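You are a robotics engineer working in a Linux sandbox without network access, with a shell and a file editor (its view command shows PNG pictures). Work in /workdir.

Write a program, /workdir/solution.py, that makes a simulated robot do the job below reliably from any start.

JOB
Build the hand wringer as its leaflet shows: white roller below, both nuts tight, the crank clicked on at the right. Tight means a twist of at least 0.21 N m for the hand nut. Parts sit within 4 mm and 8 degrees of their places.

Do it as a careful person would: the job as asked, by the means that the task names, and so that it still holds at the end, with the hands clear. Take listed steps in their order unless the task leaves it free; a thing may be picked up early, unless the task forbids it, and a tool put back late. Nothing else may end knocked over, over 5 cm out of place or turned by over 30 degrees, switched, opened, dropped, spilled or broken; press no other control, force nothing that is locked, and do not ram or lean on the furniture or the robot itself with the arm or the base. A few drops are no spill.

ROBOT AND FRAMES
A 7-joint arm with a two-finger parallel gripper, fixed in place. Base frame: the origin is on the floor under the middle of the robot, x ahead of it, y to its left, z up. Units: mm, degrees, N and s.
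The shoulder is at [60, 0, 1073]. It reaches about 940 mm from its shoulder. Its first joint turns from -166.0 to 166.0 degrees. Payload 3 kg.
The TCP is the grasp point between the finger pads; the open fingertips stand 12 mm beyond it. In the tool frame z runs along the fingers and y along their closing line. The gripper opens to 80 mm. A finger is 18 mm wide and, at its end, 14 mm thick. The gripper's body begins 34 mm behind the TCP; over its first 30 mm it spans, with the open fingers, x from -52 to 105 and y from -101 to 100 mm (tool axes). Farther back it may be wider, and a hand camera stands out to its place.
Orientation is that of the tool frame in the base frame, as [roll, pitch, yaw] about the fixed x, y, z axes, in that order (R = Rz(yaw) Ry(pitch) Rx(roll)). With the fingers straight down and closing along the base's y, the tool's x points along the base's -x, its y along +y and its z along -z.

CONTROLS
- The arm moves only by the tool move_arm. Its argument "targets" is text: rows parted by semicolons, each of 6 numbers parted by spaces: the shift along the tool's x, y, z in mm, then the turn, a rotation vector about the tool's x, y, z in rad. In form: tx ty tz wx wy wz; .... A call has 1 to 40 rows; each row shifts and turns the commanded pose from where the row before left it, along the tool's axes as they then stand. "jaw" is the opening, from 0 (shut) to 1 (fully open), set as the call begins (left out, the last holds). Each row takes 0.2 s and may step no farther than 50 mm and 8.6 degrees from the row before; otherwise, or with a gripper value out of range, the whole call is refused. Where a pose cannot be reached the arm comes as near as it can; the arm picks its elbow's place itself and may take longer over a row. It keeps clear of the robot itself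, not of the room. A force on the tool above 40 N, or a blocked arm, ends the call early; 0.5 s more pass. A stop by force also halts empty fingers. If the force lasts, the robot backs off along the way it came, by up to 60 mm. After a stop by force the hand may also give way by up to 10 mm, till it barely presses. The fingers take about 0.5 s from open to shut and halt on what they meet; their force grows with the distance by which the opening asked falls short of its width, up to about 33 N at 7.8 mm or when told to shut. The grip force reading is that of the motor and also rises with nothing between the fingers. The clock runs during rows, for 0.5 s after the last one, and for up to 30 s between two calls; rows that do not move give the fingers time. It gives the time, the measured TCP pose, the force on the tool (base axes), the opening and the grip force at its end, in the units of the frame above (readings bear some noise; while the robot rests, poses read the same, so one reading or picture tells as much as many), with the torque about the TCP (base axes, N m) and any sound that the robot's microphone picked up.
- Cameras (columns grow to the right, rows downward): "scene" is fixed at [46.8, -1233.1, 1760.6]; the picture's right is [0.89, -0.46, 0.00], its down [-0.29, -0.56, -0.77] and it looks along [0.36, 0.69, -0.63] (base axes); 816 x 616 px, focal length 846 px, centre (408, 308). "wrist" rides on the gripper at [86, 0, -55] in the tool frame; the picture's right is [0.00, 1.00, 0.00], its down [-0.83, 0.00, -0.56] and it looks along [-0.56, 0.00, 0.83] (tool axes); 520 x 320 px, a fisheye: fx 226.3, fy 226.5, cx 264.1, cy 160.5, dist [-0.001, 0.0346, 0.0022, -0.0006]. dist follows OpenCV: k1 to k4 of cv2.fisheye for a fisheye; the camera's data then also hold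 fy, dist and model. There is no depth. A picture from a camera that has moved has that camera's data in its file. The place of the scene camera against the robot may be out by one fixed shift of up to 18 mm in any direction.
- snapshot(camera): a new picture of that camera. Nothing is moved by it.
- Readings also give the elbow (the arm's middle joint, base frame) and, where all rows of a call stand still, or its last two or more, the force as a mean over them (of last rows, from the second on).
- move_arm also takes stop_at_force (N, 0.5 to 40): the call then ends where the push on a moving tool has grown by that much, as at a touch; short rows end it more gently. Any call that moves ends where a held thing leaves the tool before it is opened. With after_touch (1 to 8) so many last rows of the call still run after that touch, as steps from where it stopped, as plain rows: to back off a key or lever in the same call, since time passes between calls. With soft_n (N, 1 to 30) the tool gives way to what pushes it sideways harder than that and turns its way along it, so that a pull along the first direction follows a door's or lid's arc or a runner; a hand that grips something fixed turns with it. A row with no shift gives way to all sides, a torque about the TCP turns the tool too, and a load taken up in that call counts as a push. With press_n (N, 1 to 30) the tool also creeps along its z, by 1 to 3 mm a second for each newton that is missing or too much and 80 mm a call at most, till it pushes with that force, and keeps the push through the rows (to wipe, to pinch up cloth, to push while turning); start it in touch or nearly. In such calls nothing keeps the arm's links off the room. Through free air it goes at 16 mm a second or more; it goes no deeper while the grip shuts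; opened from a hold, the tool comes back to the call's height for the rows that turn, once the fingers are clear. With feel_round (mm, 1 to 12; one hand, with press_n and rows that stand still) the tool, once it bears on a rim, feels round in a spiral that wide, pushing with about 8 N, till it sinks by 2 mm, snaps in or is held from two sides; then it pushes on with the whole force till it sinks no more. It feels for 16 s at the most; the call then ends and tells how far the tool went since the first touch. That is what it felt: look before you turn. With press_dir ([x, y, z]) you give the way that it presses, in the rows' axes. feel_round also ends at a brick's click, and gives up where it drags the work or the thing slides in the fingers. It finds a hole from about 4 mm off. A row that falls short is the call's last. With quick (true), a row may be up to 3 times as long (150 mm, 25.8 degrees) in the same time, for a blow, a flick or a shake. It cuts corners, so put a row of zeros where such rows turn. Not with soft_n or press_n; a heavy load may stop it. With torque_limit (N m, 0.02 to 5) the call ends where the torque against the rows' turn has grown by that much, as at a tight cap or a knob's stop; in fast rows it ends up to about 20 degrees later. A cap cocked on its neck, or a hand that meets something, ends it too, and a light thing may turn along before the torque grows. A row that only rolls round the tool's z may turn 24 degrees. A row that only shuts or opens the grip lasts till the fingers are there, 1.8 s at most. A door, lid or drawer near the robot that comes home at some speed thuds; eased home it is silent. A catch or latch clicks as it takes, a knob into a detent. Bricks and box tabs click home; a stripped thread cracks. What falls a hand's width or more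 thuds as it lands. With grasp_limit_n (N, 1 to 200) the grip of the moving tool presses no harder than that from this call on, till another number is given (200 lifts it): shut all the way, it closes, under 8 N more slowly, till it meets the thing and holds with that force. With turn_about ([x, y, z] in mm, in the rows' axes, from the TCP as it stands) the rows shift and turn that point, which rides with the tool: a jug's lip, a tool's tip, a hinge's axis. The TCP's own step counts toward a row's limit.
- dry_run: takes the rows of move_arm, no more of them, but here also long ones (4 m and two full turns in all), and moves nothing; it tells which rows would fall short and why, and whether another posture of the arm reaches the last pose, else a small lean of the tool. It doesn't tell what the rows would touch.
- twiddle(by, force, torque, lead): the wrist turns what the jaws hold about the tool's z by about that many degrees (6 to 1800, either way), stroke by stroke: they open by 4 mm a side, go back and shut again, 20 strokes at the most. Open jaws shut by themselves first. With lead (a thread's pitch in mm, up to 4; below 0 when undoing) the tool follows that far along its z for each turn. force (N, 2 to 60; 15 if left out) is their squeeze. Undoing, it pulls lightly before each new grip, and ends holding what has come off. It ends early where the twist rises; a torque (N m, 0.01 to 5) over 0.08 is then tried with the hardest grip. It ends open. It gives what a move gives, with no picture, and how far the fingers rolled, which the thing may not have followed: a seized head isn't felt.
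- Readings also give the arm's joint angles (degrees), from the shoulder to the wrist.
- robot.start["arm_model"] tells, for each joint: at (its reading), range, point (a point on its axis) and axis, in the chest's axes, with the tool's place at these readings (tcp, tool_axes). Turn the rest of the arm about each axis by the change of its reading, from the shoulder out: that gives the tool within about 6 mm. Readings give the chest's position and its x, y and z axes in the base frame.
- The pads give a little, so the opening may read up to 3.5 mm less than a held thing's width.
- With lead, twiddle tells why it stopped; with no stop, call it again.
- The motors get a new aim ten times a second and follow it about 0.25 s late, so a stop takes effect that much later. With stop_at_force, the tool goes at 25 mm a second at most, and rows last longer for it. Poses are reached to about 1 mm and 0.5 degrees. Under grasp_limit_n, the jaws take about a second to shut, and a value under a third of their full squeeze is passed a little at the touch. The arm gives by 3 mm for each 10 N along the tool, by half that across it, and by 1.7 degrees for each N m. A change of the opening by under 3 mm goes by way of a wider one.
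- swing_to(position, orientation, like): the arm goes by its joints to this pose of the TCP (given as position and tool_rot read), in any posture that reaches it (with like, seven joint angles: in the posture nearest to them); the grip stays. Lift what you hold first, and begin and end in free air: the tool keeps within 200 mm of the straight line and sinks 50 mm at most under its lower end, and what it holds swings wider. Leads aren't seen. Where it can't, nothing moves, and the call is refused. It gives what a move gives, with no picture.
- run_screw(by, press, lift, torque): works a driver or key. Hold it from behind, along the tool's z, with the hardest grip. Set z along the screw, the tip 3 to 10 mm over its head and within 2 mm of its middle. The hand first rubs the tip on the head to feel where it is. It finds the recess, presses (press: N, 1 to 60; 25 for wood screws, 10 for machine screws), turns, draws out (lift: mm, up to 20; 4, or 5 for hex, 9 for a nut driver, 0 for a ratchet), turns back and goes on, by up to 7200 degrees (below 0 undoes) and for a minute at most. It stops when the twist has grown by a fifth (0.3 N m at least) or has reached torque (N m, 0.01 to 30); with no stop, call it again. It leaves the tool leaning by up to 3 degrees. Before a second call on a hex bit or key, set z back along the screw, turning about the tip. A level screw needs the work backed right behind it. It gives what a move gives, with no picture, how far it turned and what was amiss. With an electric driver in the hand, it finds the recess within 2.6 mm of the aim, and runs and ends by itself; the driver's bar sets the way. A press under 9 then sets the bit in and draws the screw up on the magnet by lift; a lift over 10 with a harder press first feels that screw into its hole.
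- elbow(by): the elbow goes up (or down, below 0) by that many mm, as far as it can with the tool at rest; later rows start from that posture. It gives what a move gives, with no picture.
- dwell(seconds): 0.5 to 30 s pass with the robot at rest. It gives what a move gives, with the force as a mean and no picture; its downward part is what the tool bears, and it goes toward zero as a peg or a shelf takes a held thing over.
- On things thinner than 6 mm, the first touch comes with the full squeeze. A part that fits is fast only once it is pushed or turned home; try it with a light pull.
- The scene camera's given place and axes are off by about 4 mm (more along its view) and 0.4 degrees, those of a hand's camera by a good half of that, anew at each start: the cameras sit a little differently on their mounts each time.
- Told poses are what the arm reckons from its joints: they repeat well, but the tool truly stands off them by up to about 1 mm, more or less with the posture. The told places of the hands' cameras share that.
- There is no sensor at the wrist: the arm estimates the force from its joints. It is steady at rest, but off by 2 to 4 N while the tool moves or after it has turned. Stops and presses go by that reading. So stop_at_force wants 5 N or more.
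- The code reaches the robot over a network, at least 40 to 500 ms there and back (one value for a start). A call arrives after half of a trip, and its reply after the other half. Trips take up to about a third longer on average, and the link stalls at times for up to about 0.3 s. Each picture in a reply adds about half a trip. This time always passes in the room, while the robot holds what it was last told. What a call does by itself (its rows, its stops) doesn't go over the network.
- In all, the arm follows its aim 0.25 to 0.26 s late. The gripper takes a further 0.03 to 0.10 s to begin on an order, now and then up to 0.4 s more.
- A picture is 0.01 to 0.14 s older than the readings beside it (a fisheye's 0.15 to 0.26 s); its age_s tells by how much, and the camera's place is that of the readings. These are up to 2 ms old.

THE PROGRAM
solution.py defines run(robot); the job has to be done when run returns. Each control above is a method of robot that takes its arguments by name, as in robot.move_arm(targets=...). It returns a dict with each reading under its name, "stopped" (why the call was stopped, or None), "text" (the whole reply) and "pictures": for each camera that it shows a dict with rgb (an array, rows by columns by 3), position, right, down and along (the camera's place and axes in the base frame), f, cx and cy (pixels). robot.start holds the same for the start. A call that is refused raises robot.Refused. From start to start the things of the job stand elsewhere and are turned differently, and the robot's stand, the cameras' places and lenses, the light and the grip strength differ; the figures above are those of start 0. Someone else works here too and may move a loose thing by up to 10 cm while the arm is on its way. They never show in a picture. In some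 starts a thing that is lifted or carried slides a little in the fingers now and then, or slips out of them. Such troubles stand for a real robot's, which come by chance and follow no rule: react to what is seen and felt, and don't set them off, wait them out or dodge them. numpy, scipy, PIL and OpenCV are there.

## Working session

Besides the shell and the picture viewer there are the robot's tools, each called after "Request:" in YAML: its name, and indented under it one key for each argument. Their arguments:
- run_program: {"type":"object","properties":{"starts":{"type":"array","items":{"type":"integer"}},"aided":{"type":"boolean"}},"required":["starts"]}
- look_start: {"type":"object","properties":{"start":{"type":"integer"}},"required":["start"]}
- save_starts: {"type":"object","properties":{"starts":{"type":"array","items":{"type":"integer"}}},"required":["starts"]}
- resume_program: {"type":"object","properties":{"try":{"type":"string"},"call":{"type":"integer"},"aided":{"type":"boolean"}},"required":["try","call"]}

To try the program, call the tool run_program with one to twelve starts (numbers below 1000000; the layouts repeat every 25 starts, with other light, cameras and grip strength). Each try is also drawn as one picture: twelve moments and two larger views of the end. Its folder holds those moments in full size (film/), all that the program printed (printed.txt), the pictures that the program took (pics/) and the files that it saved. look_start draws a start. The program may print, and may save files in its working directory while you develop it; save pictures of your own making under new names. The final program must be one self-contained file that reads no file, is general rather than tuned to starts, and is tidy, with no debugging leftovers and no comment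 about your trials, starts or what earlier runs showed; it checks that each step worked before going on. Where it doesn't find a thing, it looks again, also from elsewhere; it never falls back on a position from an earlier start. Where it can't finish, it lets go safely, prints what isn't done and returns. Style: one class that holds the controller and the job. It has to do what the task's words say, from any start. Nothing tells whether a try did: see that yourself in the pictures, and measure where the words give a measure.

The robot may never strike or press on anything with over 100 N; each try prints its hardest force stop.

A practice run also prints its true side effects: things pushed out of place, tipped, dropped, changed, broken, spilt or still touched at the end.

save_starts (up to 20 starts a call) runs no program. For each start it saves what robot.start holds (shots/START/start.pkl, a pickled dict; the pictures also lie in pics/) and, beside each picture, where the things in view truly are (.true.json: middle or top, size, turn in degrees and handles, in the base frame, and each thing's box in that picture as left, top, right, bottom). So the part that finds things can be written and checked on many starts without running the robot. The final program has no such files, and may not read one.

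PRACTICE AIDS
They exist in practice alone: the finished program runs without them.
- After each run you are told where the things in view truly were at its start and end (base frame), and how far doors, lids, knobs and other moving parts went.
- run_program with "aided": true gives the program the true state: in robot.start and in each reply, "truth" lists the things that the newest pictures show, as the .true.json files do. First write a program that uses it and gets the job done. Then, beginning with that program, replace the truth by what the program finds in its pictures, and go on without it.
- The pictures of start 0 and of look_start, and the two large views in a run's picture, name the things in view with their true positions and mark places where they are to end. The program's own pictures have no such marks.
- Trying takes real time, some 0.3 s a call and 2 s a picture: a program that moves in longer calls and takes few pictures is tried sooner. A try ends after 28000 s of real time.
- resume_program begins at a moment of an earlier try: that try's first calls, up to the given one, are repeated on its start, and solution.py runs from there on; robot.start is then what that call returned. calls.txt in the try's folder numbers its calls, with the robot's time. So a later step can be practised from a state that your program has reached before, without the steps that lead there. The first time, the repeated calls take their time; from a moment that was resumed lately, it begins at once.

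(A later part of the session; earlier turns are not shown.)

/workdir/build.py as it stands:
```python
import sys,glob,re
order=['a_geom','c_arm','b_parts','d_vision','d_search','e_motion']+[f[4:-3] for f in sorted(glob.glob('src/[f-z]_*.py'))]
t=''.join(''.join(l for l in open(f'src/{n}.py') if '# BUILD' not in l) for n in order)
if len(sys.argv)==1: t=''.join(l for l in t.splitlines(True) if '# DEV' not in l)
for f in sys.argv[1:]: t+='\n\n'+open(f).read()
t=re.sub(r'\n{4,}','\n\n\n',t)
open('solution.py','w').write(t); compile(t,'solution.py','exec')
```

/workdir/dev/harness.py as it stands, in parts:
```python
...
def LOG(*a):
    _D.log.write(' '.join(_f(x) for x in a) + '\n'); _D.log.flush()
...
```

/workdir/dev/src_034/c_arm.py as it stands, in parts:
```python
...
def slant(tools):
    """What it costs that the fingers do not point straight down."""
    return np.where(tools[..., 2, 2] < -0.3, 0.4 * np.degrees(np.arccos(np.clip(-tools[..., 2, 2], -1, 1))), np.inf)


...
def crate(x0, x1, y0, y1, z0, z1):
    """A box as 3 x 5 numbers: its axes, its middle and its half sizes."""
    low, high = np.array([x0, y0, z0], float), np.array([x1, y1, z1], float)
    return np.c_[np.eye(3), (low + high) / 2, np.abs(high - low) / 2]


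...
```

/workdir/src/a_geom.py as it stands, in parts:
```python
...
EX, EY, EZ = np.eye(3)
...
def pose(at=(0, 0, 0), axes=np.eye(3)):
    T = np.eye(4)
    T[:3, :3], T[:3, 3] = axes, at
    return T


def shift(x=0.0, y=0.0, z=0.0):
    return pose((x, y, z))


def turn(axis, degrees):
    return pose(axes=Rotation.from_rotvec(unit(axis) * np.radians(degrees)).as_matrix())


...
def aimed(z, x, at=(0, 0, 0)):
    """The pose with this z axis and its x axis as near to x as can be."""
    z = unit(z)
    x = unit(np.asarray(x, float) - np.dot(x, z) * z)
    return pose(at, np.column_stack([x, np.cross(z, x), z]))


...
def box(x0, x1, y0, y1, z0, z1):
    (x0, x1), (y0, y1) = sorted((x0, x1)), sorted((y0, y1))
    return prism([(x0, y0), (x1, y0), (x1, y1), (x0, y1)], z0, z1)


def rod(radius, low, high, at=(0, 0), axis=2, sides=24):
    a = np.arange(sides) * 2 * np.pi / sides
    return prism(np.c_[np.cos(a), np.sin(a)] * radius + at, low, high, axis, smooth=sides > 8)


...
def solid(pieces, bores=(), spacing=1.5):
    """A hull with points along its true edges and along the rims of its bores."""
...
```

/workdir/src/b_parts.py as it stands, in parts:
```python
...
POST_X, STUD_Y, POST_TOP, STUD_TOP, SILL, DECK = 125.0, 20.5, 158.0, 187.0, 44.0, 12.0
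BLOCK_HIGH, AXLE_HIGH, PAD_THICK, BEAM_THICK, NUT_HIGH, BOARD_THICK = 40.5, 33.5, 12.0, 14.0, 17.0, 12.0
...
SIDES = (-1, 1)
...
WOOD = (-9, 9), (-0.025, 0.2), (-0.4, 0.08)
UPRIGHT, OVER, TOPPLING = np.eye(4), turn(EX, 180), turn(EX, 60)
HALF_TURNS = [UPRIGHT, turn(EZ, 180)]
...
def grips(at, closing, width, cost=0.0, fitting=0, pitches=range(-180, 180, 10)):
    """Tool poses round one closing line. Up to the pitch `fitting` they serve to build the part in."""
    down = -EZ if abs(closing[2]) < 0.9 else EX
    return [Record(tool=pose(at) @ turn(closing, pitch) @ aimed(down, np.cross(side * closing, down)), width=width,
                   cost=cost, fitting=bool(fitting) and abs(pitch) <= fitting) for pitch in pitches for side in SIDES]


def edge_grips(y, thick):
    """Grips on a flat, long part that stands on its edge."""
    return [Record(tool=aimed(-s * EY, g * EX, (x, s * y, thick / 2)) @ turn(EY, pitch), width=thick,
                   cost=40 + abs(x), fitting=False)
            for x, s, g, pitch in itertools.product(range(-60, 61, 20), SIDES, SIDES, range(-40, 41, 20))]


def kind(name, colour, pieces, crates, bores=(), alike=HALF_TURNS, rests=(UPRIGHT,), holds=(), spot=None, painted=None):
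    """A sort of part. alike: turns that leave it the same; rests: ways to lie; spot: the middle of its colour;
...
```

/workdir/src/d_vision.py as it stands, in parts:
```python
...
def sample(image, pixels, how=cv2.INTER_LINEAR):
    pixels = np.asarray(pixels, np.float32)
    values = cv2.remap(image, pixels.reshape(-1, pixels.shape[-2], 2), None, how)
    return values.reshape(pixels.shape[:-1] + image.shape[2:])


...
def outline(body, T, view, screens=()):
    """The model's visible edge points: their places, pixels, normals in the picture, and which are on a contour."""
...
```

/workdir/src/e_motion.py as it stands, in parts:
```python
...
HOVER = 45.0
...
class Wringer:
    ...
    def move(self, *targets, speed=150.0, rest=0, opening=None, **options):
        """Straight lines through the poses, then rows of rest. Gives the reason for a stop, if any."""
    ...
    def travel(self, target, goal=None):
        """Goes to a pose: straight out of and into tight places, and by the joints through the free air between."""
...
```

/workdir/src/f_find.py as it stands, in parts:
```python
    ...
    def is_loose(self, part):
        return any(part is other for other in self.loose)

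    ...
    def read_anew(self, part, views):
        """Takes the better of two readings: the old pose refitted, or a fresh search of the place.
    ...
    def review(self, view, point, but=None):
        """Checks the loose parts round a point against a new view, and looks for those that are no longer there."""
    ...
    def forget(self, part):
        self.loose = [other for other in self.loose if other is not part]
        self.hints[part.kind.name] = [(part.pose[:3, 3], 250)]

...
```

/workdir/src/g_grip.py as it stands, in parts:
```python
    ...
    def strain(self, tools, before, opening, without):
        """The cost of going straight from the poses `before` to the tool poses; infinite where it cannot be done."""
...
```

```bash
cd /workdir && cp -r src dev/src_040 && python - <<'E'
import sys; sys.path.insert(0,'/workdir/dev'); from sub import sub
sub('b_parts','''def kind(name, colour, pieces, crates, bores=(), alike=HALF_TURNS, rests=(UPRIGHT,), holds=(), spot=None, painted=None):
    """A sort of part. alike: turns that leave it the same; rests: ways to lie; spot: the middle of its colour;
    painted: which points bear that colour."""''','''def kind(name, colour, pieces, crates, bores=(), alike=HALF_TURNS, rests=(UPRIGHT,), holds=(), spot=None, painted=None,
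         face=None):
    """A sort of part. alike: turns that leave it the same; rests: ways to lie; spot: the middle of its colour;
    painted: which points bear that colour; face: edges that show only while a flat part is the right way up."""''',
'''long=size[0] > 150, rolls=name.endswith("roller"))''','''long=size[0] > 150, rolls=name.endswith("roller"), face=face and solid(face))''',
'''for x in (-92, *range(-80, 81, 20), 92)
             for grip in grips((x, 0, 17), EY, 56, abs(x), fitting=30 * (abs(x) < 50))]''','''for x in range(-80, 81, 20) for grip in grips((x, 0, 17), EY, 56, abs(x), fitting=30 * (abs(x) < 50))]''',
'''holds=holds + edge_grips(27.6, 18.8))''','''holds=holds + edge_grips(27.6, 18.8), face=[box(s * 96.9, s * 97, -18, 18, 2, 2.05) for s in SIDES])''',
'''    return kind("top beam", WOOD, [box(-145, 145, -29, 29, 0, BEAM_THICK)], [crate(-145, 145, -29, 29, 0, BEAM_THICK)],
                [rod(5, 0, BEAM_THICK, (s * POST_X, s * STUD_Y), sides=16) for s in SIDES],
                rests=(UPRIGHT, TOPPLING), holds=holds + edge_grips(22, BEAM_THICK))''','''    holes = lambda low, high: [rod(5, low, high, (s * POST_X, s * STUD_Y), sides=16) for s in SIDES]
    return kind("top beam", WOOD, [box(-145, 145, -29, 29, 0, BEAM_THICK)], [crate(-145, 145, -29, 29, 0, BEAM_THICK)],
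                holes(0, BEAM_THICK), rests=(UPRIGHT, TOPPLING), holds=holds + edge_grips(22, BEAM_THICK),
                face=holes(BEAM_THICK, BEAM_THICK + 0.05))''')
sub('d_search','''def rating(sort, T, views, screens=()):''','''def is_overturned(part, views):
    """Whether the views show a flat part lying on its face."""
    shown = []
    for view in views if part.kind.face and part.pose[2, 2] > 0.7 else ():
        line = outline(part.kind.face, part.pose, view, [(part.kind.body, part.pose)])
        if line.lengths.sum() > 20:
            u, v = line.normals.T
            edges = sample(view.grain, line.pixels + np.linspace(-2, 2, 9)[:, None, None] * line.normals)
            agree = (edges * np.c_[u * u - v * v, 2 * u * v]).sum(2).max(0).clip(0)
            shown.append(np.average(agree ** 2, weights=line.lengths))
    LOG("   face", np.array(shown)) if shown else None  # DEV
    return bool(shown) and np.mean(shown) < 0.38


def rating(sort, T, views, screens=()):''')
sub('g_grip','''    def close_in(self, part, detour):''','''    def turn_over(self, part):
        """Lifts a flat part by one end, in a grip so light that it swings, and lays it down the other way up.
        False if there is no room for that where it lies."""
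        length, width, thick = part.kind.size
        reach, end, high = length - 20, length / 2 - 20, max(thick - 3, 13.5)
        arc = [(end, high, 0)] + [(end - reach * np.sin(a), high + 4 + reach * np.cos(a), -35 * np.cos(a))
                                  for a in np.radians(range(0, 91, 10))]
        ways = np.array([[part.pose @ half @ shift(x, 0, z) @ turn(EY, pitch) @ aimed(-EZ, s * EX) for x, z, pitch in arc]
                         for half, s in itertools.product(HALF_TURNS, SIDES)])
        costs = [(slant(way) + self.strain(way, shift(z=HOVER) @ way, width + 16, part)).sum() for way in ways]
        LOG("turn over", part.kind.name, np.array(costs))  # DEV
        if min(costs) == np.inf or part.pose[2, 2] < 0.98:
            return False
        first, *others = ways[np.argmin(costs)]
        self.move(rest=1, opening=width + 16)
        self.travel(shift(z=HOVER) @ first)
        self.move(first, stop_at_force=10, speed=50)
        self.forget(part)
        self.move(rest=8, opening=0, grasp_limit_n=5)
        self.move(*others, speed=60)
        self.move(rest=3, opening=width + 16, grasp_limit_n=200)
        self.move(shift(z=HOVER) @ self.aim)
        return True

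    def close_in(self, part, detour):''',
'''            if plan and self.is_loose(part) and change()[0] < 4''','''            if detour and self.is_loose(part) and is_overturned(part, views):
                if self.turn_over(part):
                    return None
                plan = detour = None
            if plan and self.is_loose(part) and change()[0] < 4''')
E
cat dev/one.py; grep -n "MARK" runs/035_start420/log.txt | head -5; grep -n "def slant" -A8 src/*.py; python build.py dev/harness.py dev/one.py
```

```text
def EXPERIMENT(w):
    w.note(w.robot.r.dwell(seconds=0.5)); w.aim = w.tool
    step = next(s for s in LEAFLET if s.name not in w.built)
    try: w.insist(w.put_in, step, tries=4); print('OK', step.name)
    except Trouble as t: print('FAILED', t)
66:== MARK drain pan call 39 cpu 102
85:== MARK dropped call 53 cpu 104
162:== MARK lined call 111 cpu 119
178:== MARK left lower block call 119 cpu 120
207:== MARK lined call 143 cpu 122
src/c_arm.py:65:def slant(tools):
src/c_arm.py-66-    """What it costs that the fingers do not point straight down."""
src/c_arm.py-67-    return np.where(tools[..., 2, 2] < -0.3, 0.4 * np.degrees(np.arccos(np.clip(-tools[..., 2, 2], -1, 1))), np.inf)
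src/c_arm.py-68-
src/c_arm.py-69-
src/c_arm.py-70-def leeway(arm, q):
src/c_arm.py-71-    return np.minimum(q - arm.low, arm.high - q).min(-1)
src/c_arm.py-72-
src/c_arm.py-73-
```

```bash
cd /workdir && python - <<'E'
import sys; sys.path.insert(0,'/workdir/dev'); from sub import sub
sub('g_grip','''            self.review(views[-1], middle, part if self.read_anew(part, views) else None)
''','''            borne_out = self.read_anew(part, views)
            self.review(views[-1], middle, part if borne_out else None)
''','if detour and self.is_loose(part) and is_overturned','if detour and borne_out and is_overturned')
E
python build.py dev/harness.py dev/one.py; echo /workdir/runs/035_start420/state_53.pkl > resume.txt
```

```text
(no output)
```

Request:
resume_program:
  try: "035_start420"
  call: 53
  aided: true

```text
start 420: the program ran to its end; ended at 806 s after 327 calls; force stops 0; side effects: none; picture: runs/040_start420/film.png
truly, at the start (base frame, mm): drain pan middle [750.0, 178.0, 752.0], turned -133.0 degrees; bearing block middle [453.0, 137.0, 762.0], turned -165.0 degrees; bearing block middle [520.0, 24.0, 762.0], turned -17.0 degrees; bearing block middle [591.0, 52.0, 762.0], turned 0.0 degrees; bearing block middle [564.0, 292.0, 750.0], turned 75.0 degrees; pressure pad middle [542.0, 129.0, 755.0], turned -86.0 degrees; buffer middle [499.0, 283.0, 740.0], turned 0.0 degrees; pressure pad middle [446.0, 77.0, 755.0], turned 62.0 degrees; buffer middle [562.0, 218.0, 752.0], turned 88.0 degrees; drive roller middle [554.0, -193.0, 765.0], turned 0.0 degrees; top roller middle [479.0, -180.0, 765.0], turned 0.0 degrees; top beam middle [580.0, -645.0, 747.0], turned -124.0 degrees; hand nut middle [733.0, -369.0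, 750.0], turned 166.0 degrees; hand nut middle [739.0, -475.0, 750.0], turned 99.0 degrees; crank middle [571.0, -472.0, 771.0], turned -22.0 degrees; wringer board middle [599.0, -180.0, 747.0], turned -90.0 degrees
truly, at the end (base frame, mm): bearing block middle [453.0, 137.0, 762.0], turned -165.0 degrees; bearing block middle [520.0, 24.0, 762.0], turned -17.0 degrees; bearing block middle [591.0, 52.0, 762.0], turned 0.0 degrees; bearing block middle [524.0, 283.0, 750.0], turned 145.0 degrees; pressure pad middle [542.0, 129.0, 755.0], turned -86.0 degrees; buffer middle [474.0, 291.0, 740.0], turned -35.0 degrees; pressure pad middle [446.0, 77.0, 755.0], turned 62.0 degrees; buffer middle [562.0, 218.0, 752.0], turned 88.0 degrees; drive roller middle [554.0, -193.0, 765.0], turned 0.0 degrees; top roller middle [479.0, -180.0, 765.0], turned 0.0 degrees; top beam middle [580.0, -646.0, 747.0], turned -124.0 degrees; hand nut middle [733.0, -369.0, 750.0], turned 166.0 degrees; hand nut middle [739.0, -475.0, 750.0], turned 99.0 degrees; crank middle [571.0, -472.0, 771.0], turned -22.0 degrees; wringer board middle [599.0, -180.0, 747.0], turned -90.0 degrees
Trying again: the drain pan slipped out of the fingers.
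Trying again: the fingers did not close square on the drain pan.
Trying again: the drain pan cannot be got at where it lies.
FAILED the drain pan cannot be got at where it lies
```

```bash
cd /workdir && head -c 7000 runs/040_start420/log.txt | cut -c1-190
```

```text
   c54 t119 move_ jaw=1.00 [-209.9 63.5 231.4] F [-0.40 -1.80 2.40] w 79.80 {'mean force': [-1.44, 0.45, 2.25]} 
   c55 t121 move_  [-218.3 66.9 217.5] F [-0.60 1.10 0.50] w 79.80  
   c56 t122 swing  [-217.8 66.9 217.3] F [-0.10 -1.10 0.40] w 79.80  
   c58 t126 move_  [-218.3 52.4 216.9] F [-0.20 0.10 1.30] w 79.80  
   POSTURE from [7.90 38.4 -1.50 77.7 -13.9 75.1 -48.2] wanted [1.54 35.1 0.00 82.8 6.55 72.5 29.0] got [8.40 35.4 -9.00 82.6 12.0 73.1 25.9] 0.38 0.23 None
   c59 t127 swing  [-218.4 52.4 216.9] F [0.90 -1.70 2.30] w 79.80  
collect drain pan 1 [0.25 0.22]
 #0 found drain pan [-156.6 139.3 -7.50 -12.5 0.40 171.3] score 0.25 pics [0, 1]
   c61 t139 move_  [-159.8 136.5 180.8] F [0.40 -0.20 2.90] w 79.80  
   c62 t140 move_  [-159.1 136.6 131.9] F [0.30 1.00 3.30] w 79.80  
   c63 t141 swing  [-159.1 137.1 132.2] F [0.10 -1.00 4.00] w 79.80  
   c65 t148 move_  [-168.1 135.8 131.8] F [-0.10 -0.00 0.60] w 79.80  
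   POSTURE from [-2.30 55.9 -0.30 60.2 4.60 68.3 40.6] wanted [1.59 52.0 0.00 68.5 -13.8 60.6 -81.5] got [-6.90 52.8 13.0 67.9 -25.3 62.6 -76.6] 0.55 0.00 None
   c66 t149 swing  [-168.5 136.2 132.1] F [-0.30 -0.30 0.80] w 79.80  
 #1 kept drain pan [-156.3 138.8 -7.79 -10.4 0.22 171.1] score 0.30 pics [2, 3]
   last view 0.26 truth off [0.30 -2.74 -3.72]
plan None
   face [0.02 0.04]
turn over drain pan [inf inf inf inf]
drag drain pan [-131.5 -47.9 -0.00] [-226.6 151.1 6.84 179.9 15.0 -150.0]
   c68 t156 move_ jaw=0.00 [-168.7 135.6 132.0] F [-0.10 -0.40 -0.20] w 0.00 g 20.30 {'mean force': [-0.35, 0.29, -0.35]} 
   c69 t159 move_  [-197.0 144.0 130.7] F [1.00 -0.20 1.20] w 0.00  
   POSTURE from [1.10 52.0 0.80 68.4 -14.5 60.8 -81.2] wanted [3.18 51.9 0.83 69.6 -16.3 56.7 -2.48] got [11.8 52.4 -11.9 70.1 -4.50 55.5 -7.80] 0.26 0.15 None
   c70 t160 swing  [-196.8 144.2 130.6] F [0.80 -0.80 1.80] w 0.00  
   c71 t163 move_  [-226.7 151.1 130.6] F [2.00 -0.80 2.10] w 0.00  
   POSTURE from [3.18 51.9 0.83 69.6 -16.3 56.7 -2.48] wanted [5.27 51.7 0.85 70.8 -18.1 52.6 76.2] got [14.8 52.4 -13.1 71.3 -4.30 51.2 70.1] 0.32 0.40 None
   c72 t164 swing  [-226.3 151.5 130.5] F [1.70 -2.40 1.20] w 0.00  
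   c73 t165 move_  [-227.1 151.2 52.2] F [2.70 -0.30 2.40] w 0.00  
   c74 t166 swing  [-226.8 151.0 52.1] F [1.60 0.10 2.50] w 0.00  
   c75 t167 move_  [-227.0 151.2 41.7] F [2.20 -0.60 2.00] w 0.00  
   c76 t169 move_ stop_at_force=6 [-227.0 151.0 21.6] F [1.50 -0.00 2.00] w 0.00 {'stopped': "stopped in row 7: the force on the tool changed by as much as was asked; the commanded pose now 
   c77 t175 move_ press_n=10 press_dir=[0.259, -0.0, 0.966] [-355.2 107.1 21.5] F [3.20 9.49 8.51] w 0.00  
   c78 t176 move_  [-357.5 102.7 53.9] F [0.60 0.50 -0.50] w 0.00  
   c79 t177 move_ jaw=1.00 [-357.7 102.7 54.1] F [1.00 0.40 -0.10] w 80.00 {'mean force': [0.68, -0.66, -0.34]} 
   c80 t180 move_  [-282.1 96.9 217.5] F [-0.10 -0.50 1.20] w 80.00  
   POSTURE from [17.0 54.8 -1.20 76.6 -18.9 46.6 89.3] wanted [3.88 44.6 0.00 67.8 16.6 76.3 58.7] got [-4.90 45.6 13.7 67.5 6.70 75.8 63.0] 1.35 0.51 None
   c81 t181 swing  [-281.6 96.6 217.3] F [-0.50 0.60 2.00] w 80.00  
   c83 t185 move_  [-281.9 78.0 217.3] F [-3.70 -0.50 0.40] w 80.00  
   c84 t186 swing  [-281.9 78.0 216.6] F [-1.60 -0.20 -0.90] w 80.00  
collect drain pan 1 [0.26 0.06 0.30]
 #2 found drain pan [-282.6 105.9 -5.12 -3.83 -0.89 -0.13] score 0.26 pics [4, 5]
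   c86 t196 move_  [-292.3 113.1 133.9] F [-1.90 0.10 0.10] w 80.00  
   c87 t196 swing  [-292.5 113.1 134.2] F [-2.20 -1.50 0.10] w 80.00  
   c89 t198 move_ jaw=0.93 [-292.5 113.1 134.2] F [-3.10 -1.30 0.10] w 73.90 {'mean force': [-1.49, 2.79, -0.04]} 
   c90 t201 move_  [-289.9 113.2 93.9] F [-1.10 0.10 0.40] w 73.90  
   POSTURE from [9.40 57.0 1.70 57.1 -8.70 76.2 -31.6] wanted [8.74 57.1 0.85 63.3 -4.55 66.7 33.4] got [13.7 57.3 -7.20 63.4 2.80 66.6 30.3] 0.32 0.12 None
   c91 t204 move_  [-284.1 110.0 56.8] F [-1.20 1.20 2.10] w 73.90  
   POSTURE from [8.74 57.1 0.85 63.3 -4.55 66.7 33.4] wanted [8.07 57.2 0.00 69.5 -0.41 57.3 98.5] got [20.4 59.0 -18.4 69.1 18.3 58.8 90.0] 0.61 0.11 None
   c92 t205 swing  [-282.9 110.0 56.9] F [0.20 -1.10 0.80] w 73.90  
 #3 kept drain pan [-281.5 105.2 -6.96 -10.5 -0.84 -0.01] score 0.28 pics [6, 7]
 #4 fresh drain pan [-336.6 106.4 -11.8 -8.90 -0.76 0.00] score 0.32 pics [6, 7]
   last view 0.31 truth off [54.5 0.60 0.27]
plan 6.62 grip [-0.00 0.00 17.0 -180.0 0.00 -180.0] skew [0.00 0.00 0.00] open 74 direct True change 54.46 5.07
   face [0.02 0.00]
turn over drain pan [inf inf inf inf]
   c94 t208 move_ jaw=0.93 [-283.3 110.0 57.0] F [-0.70 -0.00 2.00] w 73.90 {'mean force': [0.04, 0.74, 1.87]} 
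   c95 t212 move_  [-310.5 116.0 55.2] F [-1.00 0.30 0.80] w 73.90  
   POSTURE from [8.70 57.2 -0.90 69.4 0.50 57.5 98.1] wanted [10.2 62.3 -0.45 59.8 0.81 64.4 9.73] got [2.10 63.1 13.4 59.7 -13.0 65.0 15.1] 0.54 0.19 None
   c96 t213 swing  [-310.9 115.9 55.0] F [-0.50 -0.00 0.10] w 73.90  
   c97 t216 move_  [-337.4 116.6 53.9] F [-3.60 1.10 -0.30] w 73.90  
   POSTURE from [10.2 62.3 -0.45 59.8 0.81 64.4 9.73] wanted [11.7 67.4 0.00 50.2 1.12 71.3 -78.6] got [4.80 68.3 13.9 49.7 -12.5 72.2 -74.0] 0.26 0.15 None
   c98 t218 swing  [-337.6 116.5 54.0] F [-1.80 -1.80 0.80] w 73.90  
 #5 kept drain pan [-336.2 106.3 -11.8 -9.05 -0.59 -0.01] score 0.25 pics [6, 7, 8]
 #6 fresh drain pan [-293.9 105.0 -8.32 -15.9 -0.82 -0.01] score 0.28 pics [6, 7, 8]
   last view 0.17 truth off [11.8 0.88 -2.98]
plan 12.84 grip [0.06 -0.00 21.2 180.0 0.00 0.00] skew [0.00 0.00 0.00] open 74 direct False change 42.83 6.96
   c100 t222 move_ jaw=0.93 [-337.6 116.4 53.8] F [-2.10 -1.60 1.00] w 73.90 {'mean force': [-1.62, 2.04, 1.11]} 
   c101 t223 move_  [-295.5 115.7 54.4] F [-3.30 0.60 -1.20] w 73.90  
   c102 t224 swing  [-295.0 115.8 54.5] F [-2.50 -0.00 0.30] w 73.90  
 #7 kept drain pan [-293.7 104.8 -8.12 -16.3 -0.86 -0.06] score 0.26 pics [6, 7, 8, 9]
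   last view 0.20 truth off [11.6 0.99 -3.16]
plan 29.70 grip [0.02 -0.20 18.5 180.0 0.00 0.00] skew [8.00 0.00 0.00] open 74 direct False change 0.28 0.49
   c104 t228 move_ stop_at_force=10 [-294.5 109.7 9.65] F [-0.30 0.10 -1.50] w 73.90  
   c105 t230 move_ jaw=0.00 [-294.5 109.5 9.65] F [-0.30 1.60 -0.90] w 56.40 g 26.70 {'mean force': [0.61, 0.48, -1.56]} 
   c106 t231 move_  [-293.9 110.8 54.5] F [1.20 1.40 -2.80] w 56.40  
 #8 held drain pan [-293.7 107.5 33.8 -8.36 0.04 0.00] score 0.14 pics [10]
   slide [-0.02 -0.06 2.69 0.03 -0.81 -0.11] [0.03 0.14 0.05 0.06 0.12 0.10] truth off [12.5 -0.60 0.42]
   c108 t233 move_  [-319.5 -4.76 61.4] F [-1.40 0.70 -1.60] w 56.40  
   c109 t234 swing  [-319.4 -4.46 61.1] F [0.60 0.10 -1.80] w 56.40  
 #9 held drain pan [-318.9 -4.85 40.2 -0.21 0.07 0.24] score 0.12 pics [11]
   slide [-0.02 -0.05 -0.12 0.02 -0.1
```

View /workdir/runs/040_start420/film.png

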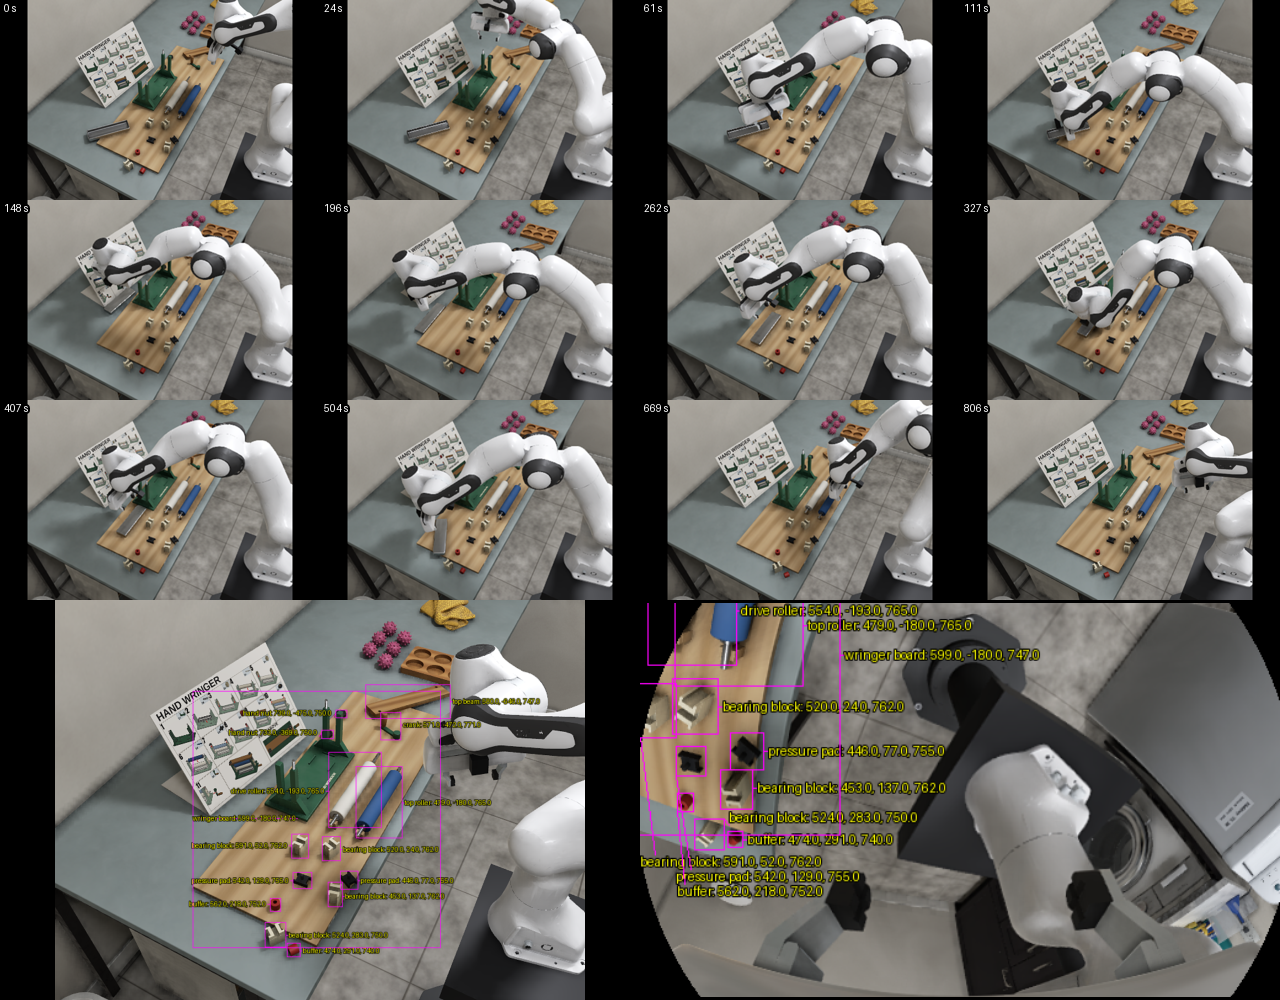

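```bash
cd /workdir && grep -v "^   c[0-9]* t[0-9]* \(move_  \|swing\)\|POSTURE\|jaw=0.93\|jaw=1.00" runs/040_start420/log.txt | sed -n 32,130p | cut -c1-150
```

```text
   slide [-0.02 -0.05 -0.12 0.02 -0.10 0.01] [0.12 0.12 0.08 0.07] truth off [12.6 -1.15 1.19]
   c112 t238 move_ stop_at_force=7 [-319.4 -4.62 25.7] F [0.80 -0.90 1.50] w 56.40 {'stopped': "stopped in row 8: the force on the tool changed by as 
   c113 t239 move_ jaw=0.83 [-319.4 -4.62 25.7] F [0.10 0.90 0.00] w 66.50 {'mean force': [0.35, -0.17, 0.41]} 
collect drain pan 1 [0.22 0.25 0.23]
 #10 found drain pan [-306.6 -1.70 -2.05 0.61 -0.27 0.41] score 0.25 pics [12, 13]
 #11 kept drain pan [-307.2 -1.59 -0.61 1.24 -0.55 0.25] score 0.24 pics [14, 15]
   last view 0.23 truth off [0.08 -1.82 0.86]
plan 5.27 grip [0.00 0.00 17.0 -180.0 0.00 -180.0] skew [0.00 0.00 0.00] open 74 direct True change 1.58 0.71
   face [0.01 0.14]
turn over drain pan [inf inf inf 94.7]
   c129 t270 move_ jaw=0.89 [-307.1 -2.15 60.0] F [1.70 0.10 2.00] w 71.10 {'mean force': [-0.24, -1.48, 1.7]} 
   c132 t274 move_ stop_at_force=10 [-387.3 -2.22 14.9] F [-0.30 -0.90 1.70] w 71.10  
   c133 t277 move_ grasp_limit_n=5 jaw=0.00 [-387.3 -2.32 15.0] F [-1.20 -1.70 1.30] w 56.20 g 7.20 {'mean force': [-1.58, 0.8, 1.46]} 
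   c135 t287 move_ grasp_limit_n=200 jaw=0.89 [-220.2 -3.37 85.8] F [-1.60 -0.90 2.50] w 71.20 {'mean force': [-0.43, 1.49, 2.85]} 
collect drain pan 1 [0.27 0.27 0.03 0.05 0.06 0.04 0.18]
 #12 found drain pan [-251.6 -2.61 -1.30 -0.04 -0.01 0.04] score 0.27 pics [17, 16]
 #13 kept drain pan [-253.0 -2.40 -0.50 0.01 0.12 0.51] score 0.23 pics [18, 19]
   last view 0.21 truth off [-0.29 -1.20 0.73]
plan 25.06 grip [-20.0 0.00 17.0 180.0 0.00 0.00] skew [0.00 0.00 0.00] open 74 direct True change 1.59 0.49
   face [0.06 0.01]
turn over drain pan [inf inf inf inf]
 #14 kept drain pan [-252.6 -2.34 -0.22 0.07 0.26 0.50] score 0.23 pics [18, 19, 20]
   last view 0.19 truth off [-0.65 -1.25 0.45]
plan 21.01 grip [-0.00 0.00 17.0 180.0 -20.0 0.00] skew [0.00 0.00 0.00] open 74 direct False change 0.47 0.15
   c155 t327 move_ stop_at_force=10 [-252.3 -1.71 16.9] F [1.00 0.70 0.60] w 73.90  
   c156 t329 move_ jaw=0.00 [-252.6 -2.01 16.8] F [1.20 -2.20 1.60] w 55.90 g 26.30 {'mean force': [-0.45, -1.06, 0.95]} 
 #15 held drain pan [-256.2 -3.29 43.4 -0.03 0.11 0.54] score 0.24 pics [21]
   slide [0.16 -0.11 0.22 0.03 0.17 -0.01] [0.24 0.24 0.13 0.16] truth off [-0.68 -0.65 -1.11]
 #16 held drain pan [-318.3 -3.68 40.1 -0.05 0.19 -0.16] score 0.25 pics [22]
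   slide [0.14 -0.06 0.02 -0.00 0.02 0.05] [0.25 0.25 0.17 0.07] truth off [-0.45 -0.02 -1.41]
   c163 t336 move_ stop_at_force=7 [-319.2 -4.32 16.6] F [-0.80 2.80 -1.00] w 55.90  
   c164 t338 move_ jaw=0.82 [-319.1 -4.22 16.5] F [0.80 1.90 0.00] w 65.70 {'mean force': [2.07, -0.37, -0.16]} 
collect drain pan 1 [0.27 0.26 0.03 0.23]
 #17 found drain pan [-319.5 -2.42 -1.45 0.03 -0.01 -0.12] score 0.27 pics [24, 23]
 #18 kept drain pan [-319.8 -2.22 -0.93 0.08 -0.16 -0.46] score 0.25 pics [25, 26]
   last view 0.23 truth off [-0.42 -1.37 1.18]
plan 5.03 grip [-0.00 0.00 17.0 -180.0 0.00 -180.0] skew [0.00 0.00 0.00] open 74 direct True change 0.65 0.38
   face [0.01 0.06]
turn over drain pan [inf inf inf 95.8]
   c180 t370 move_ jaw=0.89 [-319.4 -2.76 60.6] F [2.50 1.90 1.40] w 70.90 {'mean force': [2.06, -2.67, 1.18]} 
   c183 t374 move_ stop_at_force=10 [-399.5 -1.12 14.7] F [0.20 0.20 0.70] w 70.90  
   c184 t378 move_ grasp_limit_n=5 jaw=0.00 [-399.4 -1.12 14.8] F [-1.40 -1.10 0.60] w 56.00 g 5.10 {'mean force': [-0.89, 0.59, 0.34]} 
   c186 t387 move_ grasp_limit_n=200 jaw=0.89 [-230.2 -2.97 82.8] F [-3.00 0.80 0.90] w 71.10 {'mean force': [0.19, 3.08, 0.6]} 
collect drain pan 1 [0.27 0.27 0.07 0.03 0.03 0.18]
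 #19 found drain pan [-252.1 -0.97 -1.05 0.01 0.02 -0.11] score 0.27 pics [28, 27]
 #20 kept drain pan [-252.5 -0.57 -1.09 0.02 0.06 0.16] score 0.18 pics [29, 30]
 #21 fresh drain pan [-251.9 0.32 -0.18 0.04 0.10 -0.62] score 0.24 pics [29, 30]
   last view 0.21 truth off [-0.36 -1.92 0.41]
plan 25.04 grip [-20.0 0.00 17.0 180.0 0.00 0.00] skew [0.00 0.00 0.00] open 74 direct True change 1.74 0.52
   face [0.03 0.01]
turn over drain pan [inf inf inf inf]
 #22 kept drain pan [-251.6 0.17 0.07 0.06 0.13 -0.61] score 0.23 pics [29, 30, 31]
   last view 0.21 truth off [-0.61 -1.76 0.16]
plan 21.02 grip [0.00 0.00 17.0 180.0 -20.0 0.00] skew [0.00 0.00 0.00] open 74 direct False change 0.39 0.04
   c206 t424 move_ stop_at_force=10 [-251.6 -0.01 16.8] F [0.40 -0.10 0.80] w 73.90  
   c207 t426 move_ jaw=0.00 [-251.7 0.19 16.9] F [-1.40 1.20 0.20] w 55.90 g 25.70 {'mean force': [1.23, 0.96, 0.17]} 
TROUBLE the drain pan slipped out of the fingers
collect drain pan 1 [0.26 0.26 0.04 0.23]
 #23 found drain pan [-255.1 2.03 -1.59 -0.05 0.46 178.6] score 0.26 pics [32, 33]
 #24 kept drain pan [-252.9 1.53 -0.19 0.17 -0.53 178.8] score 0.20 pics [34, 35]
 #25 fresh drain pan [-253.2 2.71 -0.10 -0.05 -0.05 179.6] score 0.23 pics [34, 35]
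   last view 0.21 truth off [-1.00 -1.31 0.34]
plan 25.21 grip [20.0 0.00 17.0 180.0 0.00 180.0] skew [0.00 0.00 0.00] open 74 direct True change 2.63 1.10
   face [0.06 0.01]
turn over drain pan [inf inf inf inf]
 #26 kept drain pan [-253.2 2.76 -0.06 -0.10 -0.06 179.5] score 0.23 pics [34, 35, 36]
   last view 0.21 truth off [-1.06 -1.35 0.30]
plan 25.36 grip [20.0 -0.00 17.0 180.0 0.00 0.00] skew [0.00 0.00 0.00] open 74 direct False change 0.11 0.13
   c229 t474 move_ stop_at_force=10 [-273.0 2.59 16.8] F [1.40 -1.60 1.50] w 73.90  
   c230 t475 move_ jaw=0.00 [-273.0 2.69 17.1] F [2.10 -0.20 0.40] w 55.90 g 26.20 {'mean force': [-0.24, -1.95, 0.82]} 
 #27 held drain pan [-252.6 2.80 44.5 -0.14 0.23 179.6] score 0.17 pics [37]
   slide [0.10 -0.03 0.21 0.01 -0.42 -0.15] [0.17 0.17 0.12 0.10] truth off [1.56 -0.44 -0.75]
 #28 held drain pan [-357.8 -3.33 40.4 0.04 0.58 -150.0] score 0.16 pics [38]
   slide [-0.20 0.06 -0.40 -0.02 -0.35 -0.05] [0.16 0.16 0.15 0.12] truth off [1.34 0.45 0.12]
   c237 t484 move_ stop_at_force=7 [-376.3 -13.8 17.1] F [1.30 0.70 -0.20] w 55.90  
   c238 t485 move_ jaw=0.82 [-376.3 -14.0 16.5] F [-0.50 1.80 -1.30] w 65.70 {'mean force': [1.22, -0.41, -0.58]} 
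collect drain pan 1 [0.20 0.02 0.03 0.20]
 #29 found drain pan [-360.3 -4.30 -0.45 0.01 0.02 30.1] score 0.20 pics [39, 40]
 #30 kept drain pan [-360.1 -4.34 0.07 0.00 -0.03 30.2] score 0.16 pics [41, 42]
 #31 fresh drain pan [-366.7 -7.80 2.96 0.33 -0.03 29.7] score 0.18 pics [41, 42]
   last view 0.17 truth off [7.41 3.24 -2.70]
plan 5.31 grip [0.00 0.00 17.0 180.0 0.00 180.0] skew [0.00 0.00 0.00] open 74 direct True change 8.00 0.48
   face [0.24 0.00]
turn over drain pan [150.8 87.3 97.0 97.2]
   c254 t514 move_ jaw=0.89 [-360.2 -4.46 61.6] F [0.70 0.30 0.70] w 70.90 {'mean force': [0.29, -0.82, 1.08]} 
   c259 t525 move_ stop_at_force=10 [-297.6 31.7 18.8] F [-0.10 -0.30 0.10] w 70.90  
   c260 t528 move_ grasp_limit_n=5 jaw=0.00 [-297.5 31.8 18.9] F [0.40 0.00 -0.30] w 56.00 g 4.90 {'mean force': [-0.4, -0.34, -0.19]} 
   c263 t540 move_ grasp_limit_n=200 jaw=0.89 [-453.5 -57.4 23.2] F [-0.30 -0.60 1.40] w 70.90 {'mean force': [0.0, 0.04, 1.64]} 
collect drain pan 1 [0.23 0.06 0.08 0.05 0.04 0.19]
 #32 found drain pan [-513.4 -93.5 -3.24 -7.47 -4.36 30.1] score 0.23 pics [44, 43]
 #33 gone bearing block [-472.3 -119.8 -12.8 -0.01 -0.02 163.1] score 0.00 pics [45]
collect bearing block 1 [0.48 0.05]
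 #34 found bearing block [-486.3 -129.5 -12.0 -0.02 0.01 29.6] score 0.48 pics [45]
 #35 kept drain pan [-514.7 -94.4 -4.98 -8.21 -5.00 29.5] score 0.16 pics [45, 46]
 #36 fresh drain pan [-514.6 -87.2 0.70 9.64 -4.73 29.5] score 0.25 pics [45, 46]
   last view 0.19 truth off [-1.73 -3.72 -7.32]
plan 28.77 grip [-20.0 0.00 17.0 180.0 0.00 0.00] skew [0.00 0.00 0.00] open 74 direct True change 4.40 17.08
   face [0.34 0.01]
turn over drain pan [inf 118.7 88.8 inf]
```

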